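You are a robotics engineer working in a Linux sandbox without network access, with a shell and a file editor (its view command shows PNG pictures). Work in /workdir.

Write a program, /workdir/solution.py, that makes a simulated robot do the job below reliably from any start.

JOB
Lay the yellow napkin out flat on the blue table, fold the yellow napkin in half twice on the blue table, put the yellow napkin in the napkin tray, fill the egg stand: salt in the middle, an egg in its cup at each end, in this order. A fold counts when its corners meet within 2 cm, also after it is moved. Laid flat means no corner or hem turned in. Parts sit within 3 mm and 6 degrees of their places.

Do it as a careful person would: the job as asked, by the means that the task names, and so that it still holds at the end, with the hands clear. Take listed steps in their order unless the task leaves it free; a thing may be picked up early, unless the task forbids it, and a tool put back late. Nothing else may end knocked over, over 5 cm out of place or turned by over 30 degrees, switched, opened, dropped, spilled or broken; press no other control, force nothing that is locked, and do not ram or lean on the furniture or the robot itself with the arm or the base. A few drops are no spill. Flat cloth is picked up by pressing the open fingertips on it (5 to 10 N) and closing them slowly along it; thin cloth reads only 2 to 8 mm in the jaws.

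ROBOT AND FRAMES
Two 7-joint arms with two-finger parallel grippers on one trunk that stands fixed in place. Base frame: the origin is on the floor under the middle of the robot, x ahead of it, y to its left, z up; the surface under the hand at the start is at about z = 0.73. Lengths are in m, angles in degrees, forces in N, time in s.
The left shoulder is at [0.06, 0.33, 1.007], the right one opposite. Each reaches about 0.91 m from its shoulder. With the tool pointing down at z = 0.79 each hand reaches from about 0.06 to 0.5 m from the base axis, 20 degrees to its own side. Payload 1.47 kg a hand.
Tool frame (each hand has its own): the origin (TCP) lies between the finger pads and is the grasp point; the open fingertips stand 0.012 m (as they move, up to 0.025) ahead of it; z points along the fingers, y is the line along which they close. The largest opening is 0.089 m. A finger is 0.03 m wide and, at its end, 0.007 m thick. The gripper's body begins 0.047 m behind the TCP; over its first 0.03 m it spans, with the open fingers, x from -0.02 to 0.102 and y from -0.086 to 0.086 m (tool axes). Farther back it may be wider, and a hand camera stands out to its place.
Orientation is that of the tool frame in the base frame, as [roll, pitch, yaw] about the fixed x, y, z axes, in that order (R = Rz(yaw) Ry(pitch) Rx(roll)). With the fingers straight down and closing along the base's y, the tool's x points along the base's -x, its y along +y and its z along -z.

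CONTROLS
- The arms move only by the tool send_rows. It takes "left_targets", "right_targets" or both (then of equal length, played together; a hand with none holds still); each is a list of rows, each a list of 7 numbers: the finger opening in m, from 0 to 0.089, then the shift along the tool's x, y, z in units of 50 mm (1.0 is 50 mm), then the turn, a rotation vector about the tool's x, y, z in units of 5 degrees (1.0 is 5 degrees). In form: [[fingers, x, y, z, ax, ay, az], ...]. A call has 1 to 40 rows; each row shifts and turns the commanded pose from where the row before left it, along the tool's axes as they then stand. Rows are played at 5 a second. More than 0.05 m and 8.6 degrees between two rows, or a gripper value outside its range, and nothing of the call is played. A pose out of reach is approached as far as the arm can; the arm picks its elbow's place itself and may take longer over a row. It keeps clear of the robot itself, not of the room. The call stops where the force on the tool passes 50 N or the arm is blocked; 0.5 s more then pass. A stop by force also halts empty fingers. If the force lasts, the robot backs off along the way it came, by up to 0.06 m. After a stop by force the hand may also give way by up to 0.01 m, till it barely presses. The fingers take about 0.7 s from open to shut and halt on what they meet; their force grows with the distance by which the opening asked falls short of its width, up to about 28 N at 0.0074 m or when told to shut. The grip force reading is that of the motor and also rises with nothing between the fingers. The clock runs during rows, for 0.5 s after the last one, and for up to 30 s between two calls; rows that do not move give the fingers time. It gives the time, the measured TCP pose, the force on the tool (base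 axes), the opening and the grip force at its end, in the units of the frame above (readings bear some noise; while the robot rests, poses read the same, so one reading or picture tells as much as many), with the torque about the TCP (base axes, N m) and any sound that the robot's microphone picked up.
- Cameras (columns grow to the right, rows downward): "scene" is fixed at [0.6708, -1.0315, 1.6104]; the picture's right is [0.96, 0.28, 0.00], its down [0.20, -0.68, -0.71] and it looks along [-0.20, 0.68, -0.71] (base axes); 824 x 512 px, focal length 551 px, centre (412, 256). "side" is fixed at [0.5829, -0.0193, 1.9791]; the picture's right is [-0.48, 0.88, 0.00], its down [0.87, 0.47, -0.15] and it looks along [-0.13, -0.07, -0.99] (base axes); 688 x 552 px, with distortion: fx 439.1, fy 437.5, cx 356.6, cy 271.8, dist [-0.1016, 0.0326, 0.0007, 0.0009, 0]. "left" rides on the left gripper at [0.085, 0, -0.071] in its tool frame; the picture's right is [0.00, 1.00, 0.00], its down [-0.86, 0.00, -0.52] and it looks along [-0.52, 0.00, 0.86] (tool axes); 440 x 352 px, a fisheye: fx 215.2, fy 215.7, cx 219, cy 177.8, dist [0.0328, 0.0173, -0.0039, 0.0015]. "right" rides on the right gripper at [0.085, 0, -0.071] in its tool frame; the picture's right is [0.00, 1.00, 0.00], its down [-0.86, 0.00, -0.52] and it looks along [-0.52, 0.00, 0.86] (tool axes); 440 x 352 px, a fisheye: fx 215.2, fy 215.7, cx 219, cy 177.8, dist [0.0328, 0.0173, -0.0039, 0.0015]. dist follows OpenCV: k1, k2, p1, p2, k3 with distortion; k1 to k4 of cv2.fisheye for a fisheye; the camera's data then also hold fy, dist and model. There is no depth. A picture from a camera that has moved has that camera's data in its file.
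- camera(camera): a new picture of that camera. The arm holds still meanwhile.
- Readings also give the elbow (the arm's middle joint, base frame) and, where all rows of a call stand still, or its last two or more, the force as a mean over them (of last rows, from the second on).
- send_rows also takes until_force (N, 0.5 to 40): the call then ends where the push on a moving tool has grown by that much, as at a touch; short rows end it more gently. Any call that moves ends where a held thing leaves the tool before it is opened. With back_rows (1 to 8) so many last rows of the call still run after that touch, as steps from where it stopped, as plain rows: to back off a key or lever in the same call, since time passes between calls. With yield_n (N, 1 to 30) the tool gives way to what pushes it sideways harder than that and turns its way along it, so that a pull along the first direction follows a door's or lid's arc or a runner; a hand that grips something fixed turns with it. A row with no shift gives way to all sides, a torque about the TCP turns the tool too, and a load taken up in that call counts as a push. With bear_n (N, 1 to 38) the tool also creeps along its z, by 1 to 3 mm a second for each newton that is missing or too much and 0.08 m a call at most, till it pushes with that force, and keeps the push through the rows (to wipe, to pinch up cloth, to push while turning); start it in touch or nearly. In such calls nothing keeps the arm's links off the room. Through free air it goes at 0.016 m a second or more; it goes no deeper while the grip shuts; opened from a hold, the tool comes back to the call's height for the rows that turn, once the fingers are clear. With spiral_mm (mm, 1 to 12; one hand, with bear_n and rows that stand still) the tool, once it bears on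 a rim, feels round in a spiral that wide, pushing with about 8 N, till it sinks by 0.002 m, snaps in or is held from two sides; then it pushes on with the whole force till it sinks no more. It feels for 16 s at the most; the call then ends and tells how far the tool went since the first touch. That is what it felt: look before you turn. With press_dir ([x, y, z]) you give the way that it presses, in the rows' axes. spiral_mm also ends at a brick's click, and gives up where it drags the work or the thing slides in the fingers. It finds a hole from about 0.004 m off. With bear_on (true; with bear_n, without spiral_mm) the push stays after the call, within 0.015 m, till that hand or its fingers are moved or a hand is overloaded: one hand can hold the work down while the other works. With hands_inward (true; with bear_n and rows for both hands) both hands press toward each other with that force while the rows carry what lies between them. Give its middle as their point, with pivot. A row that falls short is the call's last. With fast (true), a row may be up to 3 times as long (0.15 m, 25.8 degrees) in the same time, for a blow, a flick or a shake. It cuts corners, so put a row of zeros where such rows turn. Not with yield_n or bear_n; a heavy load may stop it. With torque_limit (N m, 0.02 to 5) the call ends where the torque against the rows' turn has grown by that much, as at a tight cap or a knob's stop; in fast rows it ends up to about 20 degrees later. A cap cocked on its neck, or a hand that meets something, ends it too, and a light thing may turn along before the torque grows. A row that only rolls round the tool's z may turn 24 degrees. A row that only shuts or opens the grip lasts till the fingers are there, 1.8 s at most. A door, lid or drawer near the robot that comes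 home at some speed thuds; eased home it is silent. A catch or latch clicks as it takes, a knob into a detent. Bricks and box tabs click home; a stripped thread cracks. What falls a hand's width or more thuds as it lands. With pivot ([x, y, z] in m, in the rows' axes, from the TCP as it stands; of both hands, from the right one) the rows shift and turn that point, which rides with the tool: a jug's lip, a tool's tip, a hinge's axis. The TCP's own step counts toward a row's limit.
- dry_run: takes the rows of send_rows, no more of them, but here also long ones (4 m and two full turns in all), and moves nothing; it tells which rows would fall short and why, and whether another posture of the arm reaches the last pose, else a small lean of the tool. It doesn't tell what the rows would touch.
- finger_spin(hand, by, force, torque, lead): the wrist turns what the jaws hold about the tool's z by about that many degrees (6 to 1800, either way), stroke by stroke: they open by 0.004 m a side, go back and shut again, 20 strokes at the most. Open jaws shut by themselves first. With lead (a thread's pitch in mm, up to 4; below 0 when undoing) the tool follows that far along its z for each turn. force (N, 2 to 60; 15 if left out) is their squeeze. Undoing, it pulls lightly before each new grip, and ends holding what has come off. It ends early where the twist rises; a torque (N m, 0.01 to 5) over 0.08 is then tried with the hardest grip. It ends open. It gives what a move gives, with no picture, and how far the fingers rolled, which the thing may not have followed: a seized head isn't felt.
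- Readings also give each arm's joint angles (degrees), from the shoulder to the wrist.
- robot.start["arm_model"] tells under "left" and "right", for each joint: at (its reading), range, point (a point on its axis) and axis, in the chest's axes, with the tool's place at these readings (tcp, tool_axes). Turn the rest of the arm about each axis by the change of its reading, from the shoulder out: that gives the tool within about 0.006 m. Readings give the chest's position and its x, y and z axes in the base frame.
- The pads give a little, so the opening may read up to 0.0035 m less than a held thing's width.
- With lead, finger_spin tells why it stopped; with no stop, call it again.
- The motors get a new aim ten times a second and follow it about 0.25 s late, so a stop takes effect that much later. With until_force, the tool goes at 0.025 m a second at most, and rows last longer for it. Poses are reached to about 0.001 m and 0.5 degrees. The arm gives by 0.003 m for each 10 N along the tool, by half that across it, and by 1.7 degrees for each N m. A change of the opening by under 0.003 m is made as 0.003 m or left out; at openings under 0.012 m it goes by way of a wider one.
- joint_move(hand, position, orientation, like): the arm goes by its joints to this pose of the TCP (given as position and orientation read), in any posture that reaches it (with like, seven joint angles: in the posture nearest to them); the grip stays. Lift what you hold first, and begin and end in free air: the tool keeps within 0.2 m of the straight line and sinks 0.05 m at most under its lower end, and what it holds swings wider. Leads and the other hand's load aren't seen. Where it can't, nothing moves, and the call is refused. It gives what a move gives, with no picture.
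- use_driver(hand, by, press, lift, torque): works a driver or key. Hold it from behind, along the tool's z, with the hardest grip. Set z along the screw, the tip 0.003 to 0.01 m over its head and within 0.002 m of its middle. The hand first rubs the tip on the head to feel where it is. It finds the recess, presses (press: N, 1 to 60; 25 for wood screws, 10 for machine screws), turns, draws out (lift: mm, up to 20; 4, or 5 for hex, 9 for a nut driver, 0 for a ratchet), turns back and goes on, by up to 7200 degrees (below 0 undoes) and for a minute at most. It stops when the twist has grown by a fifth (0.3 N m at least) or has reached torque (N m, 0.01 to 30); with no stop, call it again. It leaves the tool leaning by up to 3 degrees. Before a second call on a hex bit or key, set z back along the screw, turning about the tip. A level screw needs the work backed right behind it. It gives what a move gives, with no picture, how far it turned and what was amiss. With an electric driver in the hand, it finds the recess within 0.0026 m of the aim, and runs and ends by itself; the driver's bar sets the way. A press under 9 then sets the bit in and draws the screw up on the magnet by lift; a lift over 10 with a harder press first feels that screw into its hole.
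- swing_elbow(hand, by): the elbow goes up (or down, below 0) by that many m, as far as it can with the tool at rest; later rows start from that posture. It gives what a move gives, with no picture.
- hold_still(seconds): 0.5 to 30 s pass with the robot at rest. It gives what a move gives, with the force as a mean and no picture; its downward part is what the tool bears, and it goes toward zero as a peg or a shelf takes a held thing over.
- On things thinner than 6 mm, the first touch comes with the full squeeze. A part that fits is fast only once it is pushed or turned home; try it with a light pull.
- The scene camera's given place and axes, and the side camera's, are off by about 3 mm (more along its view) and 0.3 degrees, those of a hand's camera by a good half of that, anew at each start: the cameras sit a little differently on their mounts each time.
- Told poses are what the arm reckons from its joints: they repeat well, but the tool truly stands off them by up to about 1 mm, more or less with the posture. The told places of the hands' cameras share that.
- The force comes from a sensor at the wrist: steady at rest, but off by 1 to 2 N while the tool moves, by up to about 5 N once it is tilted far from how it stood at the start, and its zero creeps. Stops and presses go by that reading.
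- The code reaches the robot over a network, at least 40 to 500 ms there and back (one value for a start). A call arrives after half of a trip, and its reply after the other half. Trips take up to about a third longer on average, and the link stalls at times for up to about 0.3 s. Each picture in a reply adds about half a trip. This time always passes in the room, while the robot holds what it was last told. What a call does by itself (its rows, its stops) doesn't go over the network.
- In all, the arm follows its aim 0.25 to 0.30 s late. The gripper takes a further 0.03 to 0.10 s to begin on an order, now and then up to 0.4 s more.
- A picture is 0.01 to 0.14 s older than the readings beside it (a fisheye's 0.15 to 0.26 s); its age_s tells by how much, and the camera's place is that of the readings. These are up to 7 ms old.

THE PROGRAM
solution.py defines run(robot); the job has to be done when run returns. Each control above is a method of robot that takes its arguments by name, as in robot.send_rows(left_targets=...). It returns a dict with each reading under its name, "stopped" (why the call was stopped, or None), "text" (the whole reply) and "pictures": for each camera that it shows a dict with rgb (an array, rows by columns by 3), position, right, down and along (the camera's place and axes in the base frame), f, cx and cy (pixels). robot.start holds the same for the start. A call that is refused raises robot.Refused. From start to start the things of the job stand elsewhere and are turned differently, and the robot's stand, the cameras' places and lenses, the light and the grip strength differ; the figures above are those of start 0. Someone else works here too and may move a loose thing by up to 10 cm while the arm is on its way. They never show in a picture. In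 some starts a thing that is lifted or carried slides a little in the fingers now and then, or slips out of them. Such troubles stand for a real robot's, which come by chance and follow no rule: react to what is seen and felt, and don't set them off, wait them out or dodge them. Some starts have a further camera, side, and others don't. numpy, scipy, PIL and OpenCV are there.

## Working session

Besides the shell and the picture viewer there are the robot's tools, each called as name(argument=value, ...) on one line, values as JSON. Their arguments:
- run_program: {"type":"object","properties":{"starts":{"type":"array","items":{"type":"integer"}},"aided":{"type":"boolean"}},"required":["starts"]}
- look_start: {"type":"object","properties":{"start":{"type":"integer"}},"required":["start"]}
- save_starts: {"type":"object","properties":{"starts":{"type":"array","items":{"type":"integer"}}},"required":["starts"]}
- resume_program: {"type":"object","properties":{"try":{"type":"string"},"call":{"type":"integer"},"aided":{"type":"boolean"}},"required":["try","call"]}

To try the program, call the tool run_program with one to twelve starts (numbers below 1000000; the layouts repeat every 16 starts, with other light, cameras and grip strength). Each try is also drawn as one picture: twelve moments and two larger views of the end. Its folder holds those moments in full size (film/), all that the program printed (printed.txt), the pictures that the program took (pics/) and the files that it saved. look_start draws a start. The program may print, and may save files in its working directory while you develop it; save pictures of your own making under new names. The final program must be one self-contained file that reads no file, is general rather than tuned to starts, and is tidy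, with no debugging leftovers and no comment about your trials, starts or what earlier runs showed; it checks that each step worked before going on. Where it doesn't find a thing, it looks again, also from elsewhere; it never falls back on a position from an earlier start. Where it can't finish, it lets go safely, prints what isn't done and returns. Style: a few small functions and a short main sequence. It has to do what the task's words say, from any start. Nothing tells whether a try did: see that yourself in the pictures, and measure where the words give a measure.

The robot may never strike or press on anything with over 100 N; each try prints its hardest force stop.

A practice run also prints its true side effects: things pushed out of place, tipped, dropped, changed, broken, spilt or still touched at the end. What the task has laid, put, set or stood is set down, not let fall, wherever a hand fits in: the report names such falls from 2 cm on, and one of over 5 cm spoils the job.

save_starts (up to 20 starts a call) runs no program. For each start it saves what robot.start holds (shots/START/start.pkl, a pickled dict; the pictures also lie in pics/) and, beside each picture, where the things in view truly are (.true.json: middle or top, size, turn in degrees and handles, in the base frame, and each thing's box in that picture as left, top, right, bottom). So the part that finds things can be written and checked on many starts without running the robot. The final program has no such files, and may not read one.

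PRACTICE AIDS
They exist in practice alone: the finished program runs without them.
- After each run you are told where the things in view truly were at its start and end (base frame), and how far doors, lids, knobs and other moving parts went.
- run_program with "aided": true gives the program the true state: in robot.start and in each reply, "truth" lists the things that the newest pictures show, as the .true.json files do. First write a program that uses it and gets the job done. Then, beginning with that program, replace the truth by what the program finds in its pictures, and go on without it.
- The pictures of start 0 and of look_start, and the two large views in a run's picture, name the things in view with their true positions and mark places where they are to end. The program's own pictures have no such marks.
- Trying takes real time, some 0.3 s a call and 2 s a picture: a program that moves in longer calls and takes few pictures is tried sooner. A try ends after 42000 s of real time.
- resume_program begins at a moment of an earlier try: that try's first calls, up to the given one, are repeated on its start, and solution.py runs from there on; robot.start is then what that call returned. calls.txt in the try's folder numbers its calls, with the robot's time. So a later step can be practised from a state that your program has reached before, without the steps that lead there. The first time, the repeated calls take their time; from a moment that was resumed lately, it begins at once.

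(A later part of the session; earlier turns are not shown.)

```bash
cd /workdir && cat src/e_place.py
```

```text
# ---------------------------------------------------------------- the table and what stands on it

SMALL = ['stand', 'holder', 'egg', 'egg', 'cup', 'cup', 'salt']
CLEAR = 0.865                                             # TCP height that passes over everything


def eye(xy, height, yaw):
    """The pose from which a hand's camera sees a place clear of its own fingers."""
    return at(xy + heading(yaw) * (0.085 - 0.27 * height), TABLE + height - 0.071), down(yaw), OPEN


class Table:
    """The table's front and left edges, and the rigid things on it."""

    def __init__(self, arms):
        arms.travel({h: ((0.33, 0.27 * SIDE[h], 1.08), down(0), OPEN) for h in HANDS})
        self.front, self.left = table_edges(arms.picture('left'))
        self.things = []
        self.survey(arms, {'left': SMALL, 'right': ['tray']})

    def spot(self, from_front, from_left):
        return np.array([self.front + from_front, self.left - from_left])

    def all(self, kind):
        return [t for t in self.things if t.kind == kind]

    def one(self, kind):
        return self.all(kind)[0]

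    def on_top(self, xy):
        return (xy[..., 0] > self.front - 0.005) & (xy[..., 0] < self.front + 0.55) & (np.abs(self.left - 0.51 - xy[..., 1]) < 0.5)

    def survey(self, arms, wanted):
        """Finds the kinds wanted of each hand's camera, from further places if need be."""
        middles = {'left': self.spot(0.18, 0.23), 'right': self.spot(0.23, 0.76)}
        for shift, yaw in (((0, 0), 0), ((0.02, 0), 90), ((-0.04, 0.08), 45), ((0.04, 0.14), 135)):
            arms.travel({h: eye(middles[h] + np.multiply(shift, (1, -SIDE[h])), 0.4, yaw * SIDE[h]) for h in wanted})
            for hand, kinds in wanted.items():
                view = Overhead(arms.picture(hand), middles[hand], 0.34)
                self.things = [t for t in self.things if t.kind not in kinds]
                self.things += find(view, kinds, self.on_top(view.xy), self.things)
            wanted = {h: kinds for h, kinds in wanted.items() if any(len(self.all(k)) < kinds.count(k) for k in kinds)}
            if not wanted:
                return
        raise Failed('not everything was found on the table')

    def room(self, xy, skip=None):
        """Free table around these places."""
        return np.min([t.gap(xy) for t in self.things if t is not skip], 0)

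    def leeway(self, points, skip=()):
        """How near these points in space come to the things, or to the cabinet at the table's left end."""
        beside = lambda t: np.abs(t.gap(points[:, :2]) + 0.003) - 0.003 if t.kind == 'tray' else t.gap(points[:, :2])
        gaps = [np.maximum(beside(t), points[:, 2] - t.top()) for t in self.things if t not in skip]
        return np.min([*gaps, np.maximum(self.left - points[:, 1], points[:, 2] - 0.9)])

    def floor(self, xy, margin, skip=()):
        """The height of what lies under these places, or within the margin of them."""
        return np.max([np.where(t.gap(xy) < margin, t.top(), TABLE) for t in self.things if t not in skip], 0)


class Patch:
    """A square of table for the napkin, with its own axes: away from the robot, and to the left."""

    def __init__(self, centre, yaw):
        self.centre, self.yaw = np.asarray(centre), yaw
        self.away, self.left = heading(yaw), heading(yaw + 90)
        self.corners = box(centre, (CLOTH, CLOTH), yaw)

    def point(self, away, left):
        return self.centre + away * self.away + left * self.left


def choose_patch(table):
    """The best place for the open napkin between the things that have to stay."""
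    centres = table.spot(0, 0) + np.mgrid[0.175:0.28:0.01, -0.58:-0.36:0.005].reshape(2, -1).T
    fixed = np.concatenate([resample(box(t.xy, BLOCKS[t.kind], t.yaw), 40) for t in table.things if t.kind in BLOCKS])
    loose = np.array([t.xy for t in table.things if t.kind not in BLOCKS])
    choices = []
    for yaw in range(-16, 17, 4):
        outside = lambda points: np.abs((points - centres[:, None]) @ np.c_[heading(yaw), heading(yaw + 90)]).max(-1) - CLOTH / 2
        depth = box((0, 0), (CLOTH, CLOTH), yaw)[:, 0].max()
        room, edge = outside(fixed).min(1), centres[:, 0] - depth - table.front
        merit = (np.minimum(room, 0.02) + 0.2 * np.minimum(room, 0.05) + np.minimum(edge, 0.02) - 0.0002 * abs(yaw)
                 - 0.002 * (outside(loose) < 0.06).sum(1) - 0.15 * np.maximum(0, centres[:, 0] + depth - 0.68))
        choices.append((merit.max(), Patch(centres[merit.argmax()], yaw)))
    return best(choices)[1]


# ---------------------------------------------------------------- moving cups, eggs and salt

DEPTH = {'cup': 0.009, 'egg': 0.018, 'salt': 0.017}       # of a thing's waist ahead of the TCP
SQUEEZE = 0.006
RIMS = {'salt': (TABLE + 0.02, 0.0165), 'cup': (TABLE + 0.02, 0.019), 'egg': (TABLE + 0.0575, 0.025)}     # of what takes each
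PROBES = np.array([(0, 0, 0), (1.6, 0, 0), (-1.6, 0, 0), (0, 1.4, 0), (0, -1.4, 0), (3.2, 0, 0), (-3.2, 0, 0)]) / 1000


def rise(arms):
    return {'left': (at(arms.position('left'), max(CLEAR, arms.position('left')[2])),)}


def look_down(arms, xy, yaw=180):
    """A picture from the left camera, right above this place."""
    p = at(xy + 0.085 * heading(yaw), CLEAR)
    arms.travel(rise(arms), {'left': (p, reaching('left', p, yaw), 0.02)}, {})
    return arms.picture('left')


def find_rim(arms, table, kind, index, yaw=180):
    """The middle of the hole or cup in the stand that is to take this kind; looks for the stand anew if it is not there."""
    for attempt in range(3):
        stand = table.one('stand')
        hole = holes(stand)[index]
        merit, centre = fit_circle(look_down(arms, hole, yaw), hole, *RIMS[kind])
        log('rim', kind, index, merit, (centre - hole) * 1000)
        if merit > 0.68:
            stand.xy += centre - hole
            return centre
        table.survey(arms, {'left': SMALL})
    raise Failed(f'the place for the {kind} in the egg stand is not to be seen')


def calibrate(arms, table):
    """Finds how the left camera sits on its mount: its error turns with the hand, the stand does not."""
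    first, second = (find_rim(arms, table, 'salt', 0, yaw) for yaw in (90, 270))
    if np.linalg.norm(second - first) < 0.014:
        arms.lens_offset['left'] += down(90).T @ at(second - first, 0) / 2
    log('lens', arms.lens_offset['left'] * 1000)


def locate(arms, table, thing):
    """Fits a thing closely from right above it, following it if it has moved; False if it is not seen."""
    others = [t for t in table.things if t is not thing]
    for attempt in range(4):
        aim, pic = thing.xy, look_down(arms, thing.xy)
        view = Overhead(pic, aim, 0.2, thing.waist()[2])
        rough = find(view, [thing.kind], table.on_top(view.xy) & (np.linalg.norm(view.xy - aim, axis=-1) < 0.15), others)
        if not rough:
            return False
        merit, found = fit_from_above(pic, rough[0], table.floor(rough[0].xy, 0, [t for t in table.things if t.kind in RADIUS]))
        note_things(arms, view, [found], merit)
        vars(thing).update(vars(found))
        if np.linalg.norm(thing.xy - aim) < 0.009:
            return merit > 0.5
    return False


def still_there(arms, thing):
    view = Overhead(arms.picture('left'), thing.xy, 0.09, thing.waist()[2])
    contrast, seen = refine(view, likeness(view, thing.kind), thing)
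    log('still', contrast, (seen.xy - thing.xy) * 1000)
    return contrast > 0.15 and np.linalg.norm(seen.xy - thing.xy) < 0.008


def grasp_pose(thing, yaw, lean=0):
    """The left hand's pose for a thing, leaning over its top by so much if it lies."""
    axes = reaching('left', thing.waist() + UP * 0.02, yaw) @ turn((0, 1, 0), -lean)
    return thing.waist() + axes @ (0.006 * (lean > 0 and thing.kind == 'egg'), 0, -DEPTH[thing.kind]), axes


def grasp_yaw(table, thing, skip=None):
    """The yaw at which the left hand has the most room at a thing."""
    beneath = [t for t in table.things if t is skip or t.gap(thing.xy) < 0]

    def merit(yaw):
        p, axes = grasp_pose(thing, yaw)
        return min(0.02, table.leeway(hand_points(p, axes, 2 * RADIUS[thing.kind] + 0.022), beneath)) - 0.05 * abs(axes[2, 1]) - 2e-5 * abs(yaw - 135)
    return max([yaw for yaw in thing.yaw % 180 + np.array([0, 180]) if yaw < 325] if thing.lying else range(30, 271, 15), key=merit)


class Hold:
    """A thing in the left hand, and the hand's pose in that thing's own axes."""

    def __init__(self, arms, thing):
        hand = arms.axes('left')
        offset = hand.T @ (arms.position('left') - thing.waist()) * (1, 0, 1)
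        self.arms, self.thing, self.axes = arms, thing, thing.axes().T @ hand
        self.offset, self.body = self.axes @ offset, (thing.body() - thing.waist()) @ hand - offset

    def pose(self, goal):
        return goal.waist() + goal.axes() @ self.offset, goal.axes() @ self.axes

    def firm(self):
        return abs(self.arms.width('left') - 2 * RADIUS[self.thing.kind]) < SQUEEZE - 0.0017


def release(arms, thing):
    """Lets a thing slide out of the fingers before they open wide and rise."""
    arms.move({'left': (None, None, arms.width('left') + 0.003), 'rows': 2}, {'rows': 4},
              {'left': (None, None, 2 * RADIUS[thing.kind] + 0.015)}, {'rows': 2},
              {'left': (arms.position('left') + UP * 0.03,), 'step': 0.015}, rise(arms))


def hover(arms, thing, p, axes):
    arms.move({'left': (at(p, CLEAR), axes)},
              {'left': (at(p, max(0.82, thing.top() + 0.035)), None, 2 * RADIUS[thing.kind] + 0.022)}, {'rows': 2})


def grasp(arms, thing, p, axes):
    """Comes down round a thing and takes it; None if the fingers meet something on the way or do not hold it."""
    arms.move({'left': (p, axes)}, {'rows': 1}, step=0.005, until_force=6)
    if arms.position('left')[2] < p[2] + (0.02 if thing.lying else 0.005):
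        arms.move({'left': (None, None, 2 * RADIUS[thing.kind] - SQUEEZE)})
        hold = Hold(arms, thing)
        log('picked', thing.kind, arms.width('left'), arms.state['left_grasp_force'], arms.position('left') - p)
        if hold.firm():
            return hold
    release(arms, thing)


def pick(arms, table, thing, lean=0):
    """Looks closely and takes a thing; None if that fails."""
    for attempt in range(3):
        if not locate(arms, table, thing):
            return None
        yaw = (thing.yaw + 180) % 360 if lean and thing.lying else grasp_yaw(table, thing)
        pose = grasp_pose(thing, yaw, lean * thing.lying)
        hover(arms, thing, *pose)
        if still_there(arms, thing):
            thing.yaw = thing.yaw if thing.lying else yaw
            return grasp(arms, thing, *pose)


def carry(arms, table, hold, goal):
    """Takes what is held to just above the goal, no higher than the things on the way demand."""
    start, end = (pack('left', *pose, arms.grip['left']) for pose in ((arms.position('left'), arms.axes('left')), hold.pose(goal)))
    poses = [unpack(v) for v in np.linspace(start, end, 6 + int(np.linalg.norm((end - start)[:3]) / 0.02))]
    bodies = [np.r_[p + hold.body @ axes.T, hand_points(p, axes, opening)] for p, axes, opening in poses]
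    lifts = [(table.floor(body[:, :2], 0.012, [hold.thing]) + 0.008 - body[:, 2]).max() for body in bodies]
    lifts = ndimage.maximum_filter1d(np.maximum(lifts, 0.008), 3)
    arms.move(*({'left': (p + UP * lift, axes)} for (p, axes, _), lift in zip(poses, lifts)), step=0.025)


def lower(arms, hold, goal, shift):
    """Lowers what is held till it touches; gives how high above the goal that was."""
    p, axes = hold.pose(goal)
    p = p + axes @ shift
    arms.move({'left': (at(p, arms.position('left')[2] + 0.003 * shift.any()), axes)}, {'rows': 1})
    arms.move({'left': (p - UP * 0.012,)}, step=0.0025, until_force=3)
    log('lower', goal.kind, shift * 1000, (arms.position('left') - p) * 1000, arms.width('left'))
    return arms.position('left')[2] - p[2]


def put(arms, table, hold, goal):
    """Sets down what is held. If it does not go into its hole, after some feeling about, it is set aside instead."""
    snug = goal.foot > TABLE and goal.kind != 'egg'
    slack, high = 0.005 if snug else 0.018, np.inf
    carry(arms, table, hold, goal)
    for shift in PROBES if snug else PROBES[:1]:
        if hold.firm() and high > slack:
            high = lower(arms, hold, goal, shift)
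    held = hold.firm()
    if held and goal.foot > TABLE and not -0.006 < high < slack:
        put(arms, table, hold, spare_place(table, hold.thing))
        return False
    if held:
        vars(hold.thing).update(vars(goal))
    release(arms, goal)
    return held


def free_spot(table, merit):
    """The place on the table that the left hand reaches with the most merit."""
    grid = np.mgrid[table.front + 0.04:0.68:0.01, table.left - 0.55:table.left - 0.06:0.01].reshape(2, -1).T
    return grid[np.argmax(merit(grid) + in_reach('left', np.c_[grid, np.full(len(grid), 0.78)], down(0)))]


def spare_place(table, thing, patch=None):
    """Somewhere to leave a thing as it is: a standing egg in its holder, the rest on free table outside the patch."""
    if thing.kind == 'egg' and not thing.lying:
        hole = max(holes(table.one('holder')), key=lambda xy: min(t.gap(xy) for t in table.all('egg') if t is not thing))
        place = Thing('egg', hole, foot=SEATS['holder', 'egg'])
    else:
        def merit(xy):
            room = np.minimum(table.room(xy, thing), gap(patch.corners, xy) - 0.03 if patch else 1)
            return np.minimum(room, 0.06) - 0.01 * np.linalg.norm(xy - thing.xy, axis=1)
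        place = Thing(thing.kind, free_spot(table, merit), thing.yaw, lying=thing.lying)
    if not place.lying:
        place.yaw = grasp_yaw(table, place, thing)
    return place


def clear_patch(arms, table, patch):
    """Sets aside what stands in the napkin's way."""
    for attempt in range(10):
        thing = next((t for t in table.things if t.kind in RADIUS and t.foot == TABLE and gap(patch.corners, t.xy) < 0.06), None)
        if thing is None:
            return
        hold = pick(arms, table, thing)
        if hold:
            put(arms, table, hold, spare_place(table, thing, patch))
        table.survey(arms, {'left': SMALL})
    raise Failed('the table is not clear for the napkin')


def bench(table, thing):
    """A place with room for the hand to lean both ways over a thing that lies with its top away from the robot."""
    def merit(xy):
        room = np.min([table.room(xy + (x, y), thing) for x in np.linspace(-0.1, 0.1, 5) for y in (-0.04, 0, 0.04)], 0)
        reached = in_reach('left', np.c_[xy + (0.01, 0), np.full(len(xy), 0.77)], down(180) @ turn((0, 1, 0), -30))
        room = np.minimum(room, xy[:, 0] - table.front - 0.04)
        return np.minimum(room, 0.04) - 0.02 * np.linalg.norm(xy - thing.xy, axis=1) + reached * (xy[:, 1] < table.left - 0.11)
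    return free_spot(table, merit)


def take_upright(arms, table, thing):
    """Takes a thing so that it can be set upright. One that lies is laid on free table and taken with a leaning hand."""
    hold = pick(arms, table, thing)
    if hold and thing.lying:
        hold = put(arms, table, hold, Thing(thing.kind, bench(table, thing), lying=True)) and pick(arms, table, thing, lean=30)
        if hold and thing.kind != 'egg':
            hold = put(arms, table, hold, Thing(thing.kind, thing.xy)) and pick(arms, table, thing)
    return hold


def sits(arms, kind, rim):
    """Whether a thing of this kind shows at this place in the stand, and whether it sits squarely there."""
    pic, z = look_down(arms, rim), SEATS['stand', kind] + WIDEST[kind]
    view = Overhead(pic, rim, 0.04, z)
    merit, centre = fit_circle(pic, rim, z, RADIUS[kind])
    there = view.sample(likeness(view, kind), rim + 0.7 * RADIUS[kind] * CIRCLE).mean() > 0.35
    log('sits', kind, there, merit, (centre - rim) * 1000, seated(arms))
    return there, there and merit > 0.8 and np.linalg.norm(centre - rim) < 0.003


def lift_out(arms, table, egg):
    """Takes a leaning egg from its cup, with the fingertips above the rim, and leaves it on free table."""
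    p, axes = grasp_pose(egg, egg.yaw)
    hover(arms, egg, p, axes)
    hold = grasp(arms, egg, p + UP * 0.0075, axes)
    if not hold:
        raise Failed('an egg leans in its cup')
    put(arms, table, hold, Thing('egg', bench(table, egg), egg.yaw))


def seat(arms, table, kind, index):
    """Brings a thing of this kind to its place in the stand and looks at whether it sits there."""
    rim, stand = find_rim(arms, table, kind, index), table.one('stand')
    choose = max if index == 2 else min
    thing = choose(table.all(kind), key=lambda t: np.linalg.norm(t.xy - holes(stand)[1]))
    hold = take_upright(arms, table, thing)
    if not hold:
        return False
    put(arms, table, hold, Thing(kind, rim, stand.yaw % 180 - 90 * thing.lying, SEATS['stand', kind]))
    there, square = sits(arms, kind, rim)
    if there:
        vars(thing).update(vars(Thing(kind, rim, stand.yaw % 180 + 90, SEATS['stand', kind])))
    if there and not square and kind == 'egg':
        lift_out(arms, table, thing)
    return square


def fill_stand(arms, table):
    arms.travel({'right': aside('right', (0, table.left - 0.4))})
    table.survey(arms, {'left': SMALL})
    for kind, index in (('salt', 0), ('cup', 1), ('cup', 2), ('egg', 1), ('egg', 2)):
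        for attempt in range(5):
            done = seat(arms, table, kind, index)
            log('SEAT', kind, index, done, seated(arms))
            if done:
                break
            table.survey(arms, {'left': [kind] * SMALL.count(kind)})
        else:
            raise Failed(f'the {kind} is not in its place in the egg stand')
```

```bash
cd /workdir && cat src/f_napkin.py src/g_cloth.py
```

```text
# ---------------------------------------------------------------- reading the napkin

STRIPE = 0.025
STRIPE_MARGINS = (0.017, 0.042)         # between the outer stripes and their hems
INSET = 0.015                           # from a corner to the middle of the fingers

# A place to pinch: its index on the rim, how surely it is a corner of the cloth, and how far it stands out.
Site = collections.namedtuple('Site', 'index xy inward corner tip')


def normal(v):
    return np.array([-v[1], v[0]])


def meeting(p, u, q, v):
    """Where the line through p along u meets the line through q along v."""
    return p + u * cross(q - p, v) / cross(u, v)


class Outline:
    """The napkin as seen from above: its rim, counterclockwise, and its white stripes."""

    def __init__(self, view, mask):
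        self.view, self.rim = view, trace(view, mask)
        self.middle = view.xy[mask].mean(0)
        self.spread = cv2.contourArea(self.rim.astype(np.float32)) / CLOTH ** 2
        self.white = (view.yellow < 0.66 * np.percentile(view.yellow[mask], 70)).astype(np.float32)
        back, ahead = self.rim - np.roll(self.rim, 14, 0), np.roll(self.rim, -14, 0) - self.rim
        self.bend = np.degrees(np.arctan2(cross(back, ahead), (back * ahead).sum(1)))
        self.tips = np.flatnonzero((self.bend == ndimage.maximum_filter1d(self.bend, 25, mode='wrap')) & (self.bend > 33))

    def nearest(self, xy):
        return self.rim[np.linalg.norm(self.rim - xy, axis=1).argmin()]

    def walk(self, i, way):
        return self.rim[(i + way * np.arange(400)) % len(self.rim)]

    def stripe_beside(self, points, inward):
        """How well a stripe runs along these points at one of the margins that it keeps from a hem."""
        near = np.linspace(0.002, 0.006, 3)
        margins = np.add.outer(STRIPE_MARGINS, (-0.002, 0, 0.002)).reshape(-1, 1, 1, 1)
        inner, outer = (self.view.sample(self.white, points + (margins + offsets[:, None, None]) * inward).mean((1, 2))
                        for offsets in (np.r_[near, STRIPE - near], np.r_[-near, STRIPE + near]))
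        return (inner - outer).max()

    def corner(self, i):
        """How surely a tip is a corner of the cloth: square, with a stripe along one of its hems."""
        ahead, back = self.walk(i, 1), self.walk(i, -1)
        flanks = unit(ahead[40] - ahead[8]), unit(back[40] - back[8])
        if abs(flanks[0] @ flanks[1]) > 0.32:
            return 0.0
        apex = meeting(ahead[8], flanks[0], back[8], flanks[1])
        match = max(self.stripe_beside(apex + np.outer(np.arange(0.008, 0.06, 0.003), a), b) for a, b in (flanks, flanks[::-1]))
        return ramp(match, 0.45, 0.7) * ramp(np.linalg.norm(apex - self.rim[i]), 0.016, 0.007)

    def hem(self, i, j):
        """How surely the rim from i to j is one hem: straight, with the stripes beside it or square to it."""
        count, chord = (j - i) % len(self.rim), self.rim[j] - self.rim[i]
        straight = ramp(np.linalg.norm(chord) * 1000 / max(count, 1), 0.88, 0.96)
        if not straight or not 80 < count < 370:
            return 0.0
        points, inward = self.walk(i, 1)[6:count - 6:4], normal(unit(chord))
        band = self.view.sample(self.white, points + np.arange(0.005, 0.05, 0.004)[:, None, None] * inward)
        square = band.mean(0).var() / (band.var() + 0.02)
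        return straight * max(0.15, ramp(self.stripe_beside(points, inward), 0.25, 0.6), 0.8 * ramp(square, 0.4, 0.7))

    def sites(self):
        sites, step = [], round(INSET * 1000)
        for i in self.tips:
            ahead, back, corner, tip = self.walk(i, 1), self.walk(i, -1), self.corner(i), ramp(self.bend[i], 30, 100)
            sites += [Site(i, flank[step], way * normal(unit(flank[42] - flank[6])), corner, 0.6 * tip) for way, flank in ((1, ahead), (-1, back))]
            if self.bend[i] > 55:
                sites.append(Site(i, ahead[0], unit(ahead[25] + back[25] - 2 * ahead[0]), corner, tip))
        for i in range(0, len(self.rim), 18):
            if np.abs(np.roll(self.bend, 16 - i)[:33]).max() < 33:
                sites.append(Site(i, self.rim[i], normal(unit(self.walk(i, 1)[14] - self.walk(i, -1)[14])), 0.0, 0.0))
        return sites

    def worth(self, a, b):
        """How much holding these two sites promises to open the napkin, and whether they end one whole hem."""
        a, b = (a, b) if (b.index - a.index) % len(self.rim) < len(self.rim) / 2 else (b, a)
        chord, hem = self.rim[b.index] - self.rim[a.index], self.hem(a.index, b.index)
        length, across = np.linalg.norm(chord), ramp(min(s.inward @ normal(unit(chord)) for s in (a, b)), 0.5, 0.9)
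        whole = hem * across * ramp(length, CLOTH - 0.03, CLOTH - 0.012) * (length < CLOTH + 0.015) * ramp(min(a.tip, b.tip), 0.2, 0.4)
        doubled = hem * min(a.corner, b.corner) * (length < CLOTH - 0.03)
        ends = sum(0.8 * s.corner + 0.3 * s.tip for s in (a, b)) * (1 - 0.7 * doubled)
        return ends + min(length, 0.33) / 0.3 + (1.5 * hem + 2 * whole) * (0.7 + 0.3 * across), whole > 0.3

    def quadrangle(self):
        """The corners of the four lines that fit the rim best, counterclockwise."""
        rough = cv2.boxPoints(cv2.minAreaRect(self.rim.astype(np.float32)))
        rough = rough[::1 if cross(rough[1] - rough[0], rough[2] - rough[1]) > 0 else -1]
        lines = []
        for a, b in zip(rough, np.roll(rough, -1, 0)):
            share = (self.rim - a) @ (b - a) / ((b - a) @ (b - a))
            side = self.rim[(np.abs(share - 0.5) < 0.36) & (cross(unit(b - a), self.rim - self.middle) < 0)]
            lines.append(cv2.fitLine(side.astype(np.float32), cv2.DIST_L1, 0, 1e-4, 1e-3).reshape(2, 2))
        return np.array([meeting(p, u, q, v) for (u, p), (v, q) in zip(np.roll(lines, 1, 0), lines)], float)

    def facing(self, way):
        """The corners, counterclockwise, beginning with the side that faces this way."""
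        corners = self.quadrangle()
        sides = np.roll(corners, -1, 0) - corners
        return np.roll(corners, -np.argmax([cross(way, unit(side)) for side in sides]), 0)

    def sides(self):
        corners = self.quadrangle()
        return np.linalg.norm(np.roll(corners, -1, 0) - corners, axis=1)

    def blunt(self):
        return np.array([np.linalg.norm(self.rim - corner, axis=1).min() for corner in self.quadrangle()])

    def is_flat(self, slack=0.0):
        return self.spread > 0.95 - 3 * slack and self.sides().min() > CLOTH - 0.016 - slack and self.blunt().max() < 0.009 + slack

    def is_folded(self, times):
        """Whether the rim has the size that so many true folds leave."""
        wanted = CLOTH / np.repeat([1 + (times > 0), 1 + (times > 1)], 2)
        return np.abs(np.sort(self.sides()) - wanted - 0.003).max() < 0.02 and self.spread > 0.88 / 2 ** times


def aside(hand, xy):
    return at((0.38, xy[1] + SIDE[hand] * 0.3), 1.06), down(270 * SIDE[hand]), OPEN


def view_napkin(arms, table, xy):
    """Looks from above, and again from elsewhere while the napkin is not wholly in view."""
    others = [table.spot(0.2, 0.5), table.spot(0.2, 0.25), table.spot(0.2, 0.75)]
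    for attempt in range(5):
        xy = np.clip(xy, table.spot(0.1, 0.8), table.spot(0.26, 0.25))
        arms.settle({'right': eye(xy, 0.42, -270), 'left': aside('left', (0, min(xy[1], table.left - 0.4)))})
        view = Overhead(arms.picture('right'), xy, 0.32)
        mask = napkin_mask(view) & (view.xy[..., 0] > table.front - 0.03)
        if mask.sum() < 3000:
            xy = others[attempt % 3]
            continue
        outline = Outline(view, mask)
        note(arms, outline)
        if np.abs(outline.rim[:, 1] - xy[1]).max() < 0.22 or np.abs(outline.middle[1] - xy[1]) < 0.03:
            return outline
        xy = outline.middle
    raise Failed('the napkin is not in view')


def calibrate_right(arms, xy):
    """Finds how the right camera sits on its mount: its error turns with the hand, the napkin does not."""
    views = []
    for yaw, half in ((-90, 0.1), (-270, 0.085)):
        p = at(xy + 0.085 * heading(yaw), 1.06)
        arms.travel({'right': (p, down(yaw), OPEN)})
        views.append(Overhead(arms.picture('right'), xy, half).yellow)
    match = ndimage.zoom(cv2.matchTemplate(*views, cv2.TM_CCOEFF_NORMED), 121 / 31, order=3)
    shift = (np.array(np.unravel_index(match.argmax(), match.shape)) - 60) / 4000
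    if match.max() > 0.8:
        arms.lens_offset['right'] += down(-270).T @ at(shift, 0) / 2
    log('lens right', arms.lens_offset['right'] * 1000, match.max())


def near_corner(arms, hand, expected, way):
    """The napkin's corner beside this hand, at the end from which this way leads; None if it is not near the place."""
    view = Overhead(arms.picture(hand), expected, 0.11)
    inward, steps = -SIDE[hand] * normal(way), np.arange(-0.05, 0.08, 0.001)
    cloth = view.sample(napkin_mask(view).astype(np.float32), expected + steps[:, None, None] * way + steps[:, None] * inward) > 0.5
    i, j = np.unravel_index(np.where(cloth, np.add.outer(steps, steps), 1).argmin(), cloth.shape)
    if min(i, j) < 10 or max(i, j) > 90:
        return None
    return expected + np.median(steps[cloth[:, j + 8:j + 36].argmax(0)]) * way + np.median(steps[cloth[i + 8:i + 32].argmax(1)]) * inward


def is_unmoved(arms, hand, outline, xy):
    """Whether this hand's camera shows the napkin's rim near this place where the outline has it."""
    view = Overhead(arms.picture(hand), xy, 0.09)
    drawn, near = view.covered(outline.rim), np.linalg.norm(view.xy - xy, axis=-1) < 0.045
    seen = napkin_mask(view) & near
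    overlap = (drawn & seen).sum() / (drawn & near | seen).sum()
    log('unmoved', overlap)
    return overlap > 0.6


# ---------------------------------------------------------------- handling cloth

HELD = 0.0011           # the jaws read more than this with cloth between them
MARGIN = 0.008          # from the cloth's edge to the finger that starts outside it
HEM_BITE = 0.026
TUNE = dict(height=0.005, lean=0, inset=0.015, bite=0.04)
# Ways to let go: the opening, then the hand's distances from the end and its heights as it leaves.
STROKE = 0.03, (-0.013, 0.003), (-0.05, 0.003), (-0.05, 0.04), (-0.05, 0.11)
LOOSEN = 0.045, (-0.019, 0.004), (-0.019, 0.012), (-0.019, 0.04), (-0.019, 0.11)
LEANS = Rotation.from_euler('YX', sorted(itertools.product(range(-25, 46, 5), (0, -4, 4, -8, 8)),
                                         key=lambda lean: abs(lean[0]) + 4 * abs(lean[1])), degrees=True).as_matrix()


def tips_at(xy, height, axes, opening):
    """The pose that puts the fingertips over this place, with the hand's lowest point so high above the table."""
    p = at(xy, 0) - TIPS * axes[:, 2]
    return p + UP * (TABLE + height - hand_points(p, axes, opening)[:, 2].min()), axes, opening


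class Grip:
    """A pinch across the cloth's edge: one finger starts just outside it, the other stands a bite inside."""

    def __init__(self, hand, site, yaw, bite):
        self.hand, self.site, self.yaw, self.bite = hand, site, yaw, bite
        self.opening, self.start, self.xy = bite + MARGIN, site.xy + site.inward * (bite - MARGIN) / 2, site.xy + site.inward * bite
        choices = down(yaw) @ LEANS
        reached = in_reach(hand, at(self.start, TABLE + 0.005) - TIPS * choices[..., 2], choices)
        self.axes, self.reached = choices[reached.argmax()], reached.any()

    def pose(self, xy, height, opening):
        """The hand over this place; of leaning fingers, the low corners count."""
        return tips_at(xy - self.axes[:2, 0] * np.clip(-0.03 * self.axes[2, 0], -0.01, 0.01), height, self.axes, opening)

    def open(self, height):
        return self.pose(self.start, height, self.opening)

    def shut(self, height):
        return self.pose(self.xy, height, 0.0)

    def cost(self, table):
        room, outer = table.leeway(hand_points(*self.open(0))), self.site.xy - MARGIN * self.site.inward
        if not self.reached or room < 0.002 or outer[0] < table.front + 0.006:
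            return np.inf
        return 4 * abs(self.axes[2, 1]) + 0.6 * abs(self.axes[2, 0]) + 30 * max(0, 0.008 - room)


def grips_at(table, hand, site, bite):
    """The ways in which this hand can pinch at a site, each with its cost."""
    yaws = SIDE[hand] * ((SIDE[hand] * (bearing(site.inward) + 90) + 5) % 180 - 5 + np.array([0, 180]))
    grips = [Grip(hand, site, yaw, bite) for yaw in yaws if abs(yaw) < 335 and wrist_allows(hand, site.xy, yaw)]
    return [(cost, grip) for cost, grip in ((grip.cost(table), grip) for grip in grips) if cost < np.inf]


class Bar:
    """One or two grips that move as a whole; facing along its yaw, the left hand is on the left."""

    def __init__(self, grips, yaw=None):
        self.grips, self.hands = grips, [g.hand for g in grips]
        self.middle, self.span = np.mean([g.xy for g in grips], 0), np.linalg.norm(grips[0].xy - grips[-1].xy)
        self.yaw = (bearing(grips[0].xy - grips[1].xy) + 90) % 360 - 180 if yaw is None else yaw

    def each(self, pose):
        return {g.hand: pose(g) for g in self.grips}

    def pose(self, middle, height, yaw, opening=0.0, lean=0):
        """The hands with the bar's middle over this place; with a lean, the fingers point ahead by so much."""
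        def pose(g):
            xy, tilt = middle + turn(UP, yaw - self.yaw)[:2, :2] @ unit(g.xy - self.middle) * self.span / 2, turn(at(heading(yaw - 90), 0), lean)
            return tips_at(xy, height, reaching(g.hand, at(xy, TABLE + height) + tilt @ UP * TIPS, g.yaw + yaw - self.yaw, tilt), opening)
        return self.each(pose)

    def can_turn(self, yaw, xy):
        return all(-8 < SIDE[g.hand] * (g.yaw + yaw - self.yaw) < 335 and wrist_allows(g.hand, xy, g.yaw + yaw - self.yaw) for g in self.grips)

    def laying(self, end, yaw, way, path, release, floor=0.0):
        """Poses that lead along this way to the end and let go there."""
        opening, *leaving = release
        return [self.pose(end - back * way, floor + height, yaw, width)
                for steps, width in (((*path, (0, 0.005)), 0.0), (leaving, opening)) for back, height in steps]

    def can(self, arms, table, legs):
        """Whether the hands reach the cloth and then these poses, clear of each other and of the things."""
        above, on = (self.each(lambda g: g.open(height)) for height in (0.12, 0))
        return all(is_clear(table, leg) for leg in (on, *legs)) and arms.can(above, on, *legs[:-3])


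def is_clear(table, poses):
    """Whether hands in these poses are clear of the things and of each other."""
    bodies = [hand_points(*pose) for pose in poses.values()]
    return table.leeway(np.concatenate(bodies)) > 0.002 and (len(bodies) == 1 or spatial.distance.cdist(*bodies).min() > 0.012)


def holding(arms, hands):
    return [h for h in hands if arms.width(h) > HELD]


def let_go(arms, hands):
    arms.move({'rows': 2, **{h: (None, None, 0.035) for h in hands}}, {'step': 0.02, **{h: (arms.position(h) + UP * 0.04,) for h in hands}},
              {h: (at(arms.position(h), max(CLEAR, arms.position(h)[2] + 0.04)),) for h in hands})


def approach(arms, patch, bar):
    """Brings the bar's hands over their sites, and the other hand out of the way. Gives whether they got there."""
    make_room(arms, patch, bar)
    return not arms.travel(bar.each(lambda g: g.open(0.12)))


def make_room(arms, patch, bar):
    for hand in set(HANDS) - set(bar.hands):
        arms.travel({hand: (at(arms.position(hand), max(arms.position(hand)[2] + 0.03, CLEAR)), None, OPEN)}, {hand: aside(hand, patch.centre)})


def pinch(arms, bar):
    """Presses on the cloth, gathers it between the fingers and lifts it a little. Gives the grips that failed, and then lets go."""
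    if arms.move(bar.each(lambda g: g.open(0.02)), {**bar.each(lambda g: g.open(0.003)), 'step': 0.009}):
        let_go(arms, bar.hands)
        return bar.grips
    arms.move({'rows': 5, **bar.each(lambda g: ())}, bear_n=10)
    arms.move({'rows': round(bar.grips[0].opening / 0.005), **bar.each(lambda g: (arms.position(g.hand) + at(g.xy - g.start, 0), None, 0.0))}, bear_n=10)
    widths = np.array([arms.width(h) for h in bar.hands])
    arms.move(bar.each(lambda g: (g.shut(0.025)[0] + at(g.xy - g.start, 0) * 0.6,)), step=0.012)
    log('pinch', [(g.hand[0], np.round(g.xy, 3).tolist(), round(g.yaw), np.round(g.axes[2, :2], 2).tolist()) for g in bar.grips], widths, np.array([arms.width(h) for h in bar.hands]))
    peek(arms, bar.hands, 'lift')
    failed = [g for g in bar.grips if not HELD < arms.width(g.hand) < 0.02]
    if failed:
        arms.move(bar.each(lambda g: g.shut(0.005)), step=0.015)
        arms.move({**bar.each(lambda g: g.open(0.003)), 'rows': 4}, {**bar.each(lambda g: g.open(0.04)), 'step': 0.02}, bar.each(lambda g: g.open(0.12)))
    return failed


def lifting(bar, over, goal, yaw, hang):
    """Poses that raise the napkin over this place and take it, turning, to the goal."""
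    stages = (0.7 * bar.middle + 0.3 * over, 0.4, 0), (0.3 * bar.middle + 0.4 * over + 0.3 * goal, 0.8, 0.25), ((over + goal) / 2, 1, 0.6), (goal, 1, 1)
    return [bar.pose(xy, share * (hang + 0.01), bar.yaw + part * (yaw - bar.yaw)) for xy, share, part in stages]


def stretch(arms, bar, middle, height, yaw, span):
    """Draws the hands apart to this span, or till the cloth between them is taut."""
    if span > bar.span + 0.006:
        bar.span = span
        arms.move(bar.pose(middle, height, yaw), step=0.005, until_force=2)
        tips = [arms.position(h) + TIPS * arms.axes(h)[:, 2] for h in HANDS]
        bar.span = min(span, np.linalg.norm(tips[0] - tips[1]) - 0.005 * bool(arms.state['stopped']))
    log('stretched', bar.span, [arms.width(h) for h in HANDS])


def lay(arms, legs):
    *path, end, opened, stroked, raised, clear = legs
    arms.move(*path, {**end, 'step': 0.015}, {'rows': 1}, step=0.035)
    log('tips', np.array([arms.position(h) + TIPS * arms.axes(h)[:, 2] for h in end]), [arms.width(h) for h in end])
    truth(arms, 'laid')
    arms.move({**opened, 'rows': 2}, {'rows': 1})
    peek(arms, list(end), 'open')
    arms.move({**stroked, 'step': 0.01}, {**raised, 'step': 0.02}, clear)


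# ---------------------------------------------------------------- laying the napkin out

def spreading(table, patch, bar, whole, toward):
    """How far the napkin hangs from this bar, where the bar starts to lay it in the patch, and its poses from there.

    It is laid toward the robot, or else away from it, so that its free end is drawn over the table's front edge.
    """
    hang = np.hypot(CLOTH, 0 if whole else CLOTH - 2 * INSET - bar.span) - bar.grips[0].bite
    side = sum(SIDE[g.hand] * g.site.corner for g in bar.grips) * max(0, 0.12 - bar.span / 2) * (bar.span > 0)
    if toward:
        way, end = -patch.away, patch.point(0.025 - CLOTH / 2, 0)
        path = (hang + 0.04, hang + 0.01), (hang - 0.04, hang - 0.04), (0.04, 0.03)
    else:
        way, end = patch.away, patch.point(min(hang + 0.01 - CLOTH / 2, 0.76 - patch.centre[0]), side)
        back = min(hang + 0.08, end[0] - table.front + 0.04)
        path = (back, hang + 0.01), (back - 0.02, hang - 0.08), (0.04, 0.03)
    trails_inward = cloth_ahead(bar) * (way @ patch.away) < 0
    return hang, end - path[0][0] * way, bar.laying(end, patch.yaw, way, path, LOOSEN if trails_inward else STROKE)


def cloth_ahead(bar):
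    """1 if the cloth lies ahead of the bar's grips, -1 if it lies behind them."""
    return np.mean([g.site.inward for g in bar.grips], 0) @ heading(bar.yaw)


def bars(table, patch, outline, avoid, chance):
    """Ways to take hold of the napkin: (how much it promises to open it, the bar, whether that holds a whole hem)."""
    sites, bite = outline.sites(), 0.04 if outline.spread < 0.35 else 0.032 if outline.spread < 0.75 else HEM_BITE
    luck = [chance() - 1.5 * sum(np.linalg.norm(s.xy - xy) < 0.02 for xy in avoid)
            - 0.4 * ramp((s.xy - patch.centre) @ patch.away, 0.06, 0.14) * (1 - s.corner) for s in sites]
    options = {h: [grips_at(table, h, site, bite) for site in sites] for h in HANDS}
    for i, j in itertools.combinations(range(len(sites)), 2):
        if 0.12 < np.linalg.norm(sites[i].xy - sites[j].xy) < 0.35:
            worth, whole = outline.worth(sites[i], sites[j])
            for left, right in ((i, j), (j, i)):
                for (cost, a), (more, b) in itertools.product(options['left'][left], options['right'][right]):
                    bar = Bar([a, b])
                    roomy = bar.span > 0.115 + 0.09 * ramp(abs(bar.yaw), 40, 80) and abs(bar.yaw) < 115
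                    if roomy and bar.can_turn(patch.yaw, patch.centre):
                        yield worth + luck[i] + luck[j] - cost - more - abs(bar.yaw) / 200 - 0.2 * whole * cloth_ahead(bar), bar, whole
    for hand, (i, site) in itertools.product(HANDS, enumerate(sites)):
        for cost, grip in options[hand][i]:
            yield 0.8 * site.corner + 0.3 * site.tip + luck[i] - cost - 0.5, Bar([grip], patch.yaw), False


def choose_bar(arms, table, patch, outline, choices, may_come_back):
    """The best of these bars that the arms can work, whether it holds a whole hem, and whether to lay toward the robot."""
    budget = {1: 8, 2: 24}
    for merit, bar, whole in sorted(choices, key=lambda choice: -choice[0]):
        toward = may_come_back and whole and cloth_ahead(bar) > 0.5
        if budget[len(bar.grips)] and is_clear(table, bar.each(lambda g: g.open(0))):
            budget[len(bar.grips)] -= 1
            hang, start, legs = spreading(table, patch, bar, whole, toward)
            if bar.can(arms, table, lifting(bar, outline.middle, start, patch.yaw, hang) + legs):
                log('BAR', merit, 'whole' if whole else '', 'toward' if toward else '', round(bar.yaw), bar.span, [round(float(g.site.corner), 2) for g in bar.grips], 'facing', cloth_ahead(bar), budget)
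                mark(outline, bar)
                return bar, whole, toward
    raise Failed('there is no room to take hold of the napkin')


def spread(arms, table, patch, outline, bar, whole, toward):
    """Lifts the napkin, draws it taut and lays it down. Gives the grips that failed to take hold."""
    failed = pinch(arms, bar) if approach(arms, patch, bar) else bar.grips
    if failed:
        return failed
    hang, start, _ = spreading(table, patch, bar, whole, toward)
    arms.move(*lifting(bar, outline.middle, start, patch.yaw, hang), step=0.04)
    if len(holding(arms, bar.hands)) == 2:
        stretch(arms, bar, start, hang + 0.01, patch.yaw, CLOTH - 2 * INSET if whole else min(bar.span + 0.2, CLOTH - 0.012))
    lay_down(arms, table, patch, bar, whole, toward)
    return []


def lay_down(arms, table, patch, bar, whole, toward):
    """Lays the napkin in the patch with those of the bar's hands that still hold it."""
    held = [g for g in bar.grips if g.hand in holding(arms, bar.hands)]
    if not held:
        return let_go(arms, bar.hands)
    if len(held) < len(bar.grips):
        log('LOST ONE')
        bar, whole, toward = Bar(held, bar.yaw), False, False
        make_room(arms, patch, bar)
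    lay(arms, spreading(table, patch, bar, whole, toward)[2])


def lay_flat(arms, table, patch, outline):
    """Spreads the napkin again and again till it lies flat; gives its outline."""
    avoid, toward, rng = [], False, np.random.default_rng(0)
    for attempt in range(9):
        if outline.is_flat(0.002 * max(0, attempt - 3)):
            return outline
        choices = bars(table, patch, outline, avoid, lambda: rng.uniform(0, 0.2))
        bar, whole, toward = choose_bar(arms, table, patch, outline, choices, not toward)
        failed = spread(arms, table, patch, outline, bar, whole, toward)
        avoid, toward = (avoid + [g.site.xy for g in failed], False) if failed else ([], toward)
        outline = view_napkin(arms, table, patch.centre)
    if not outline.is_flat(0.012):
        raise Failed('the napkin does not lie flat')
    return outline
```

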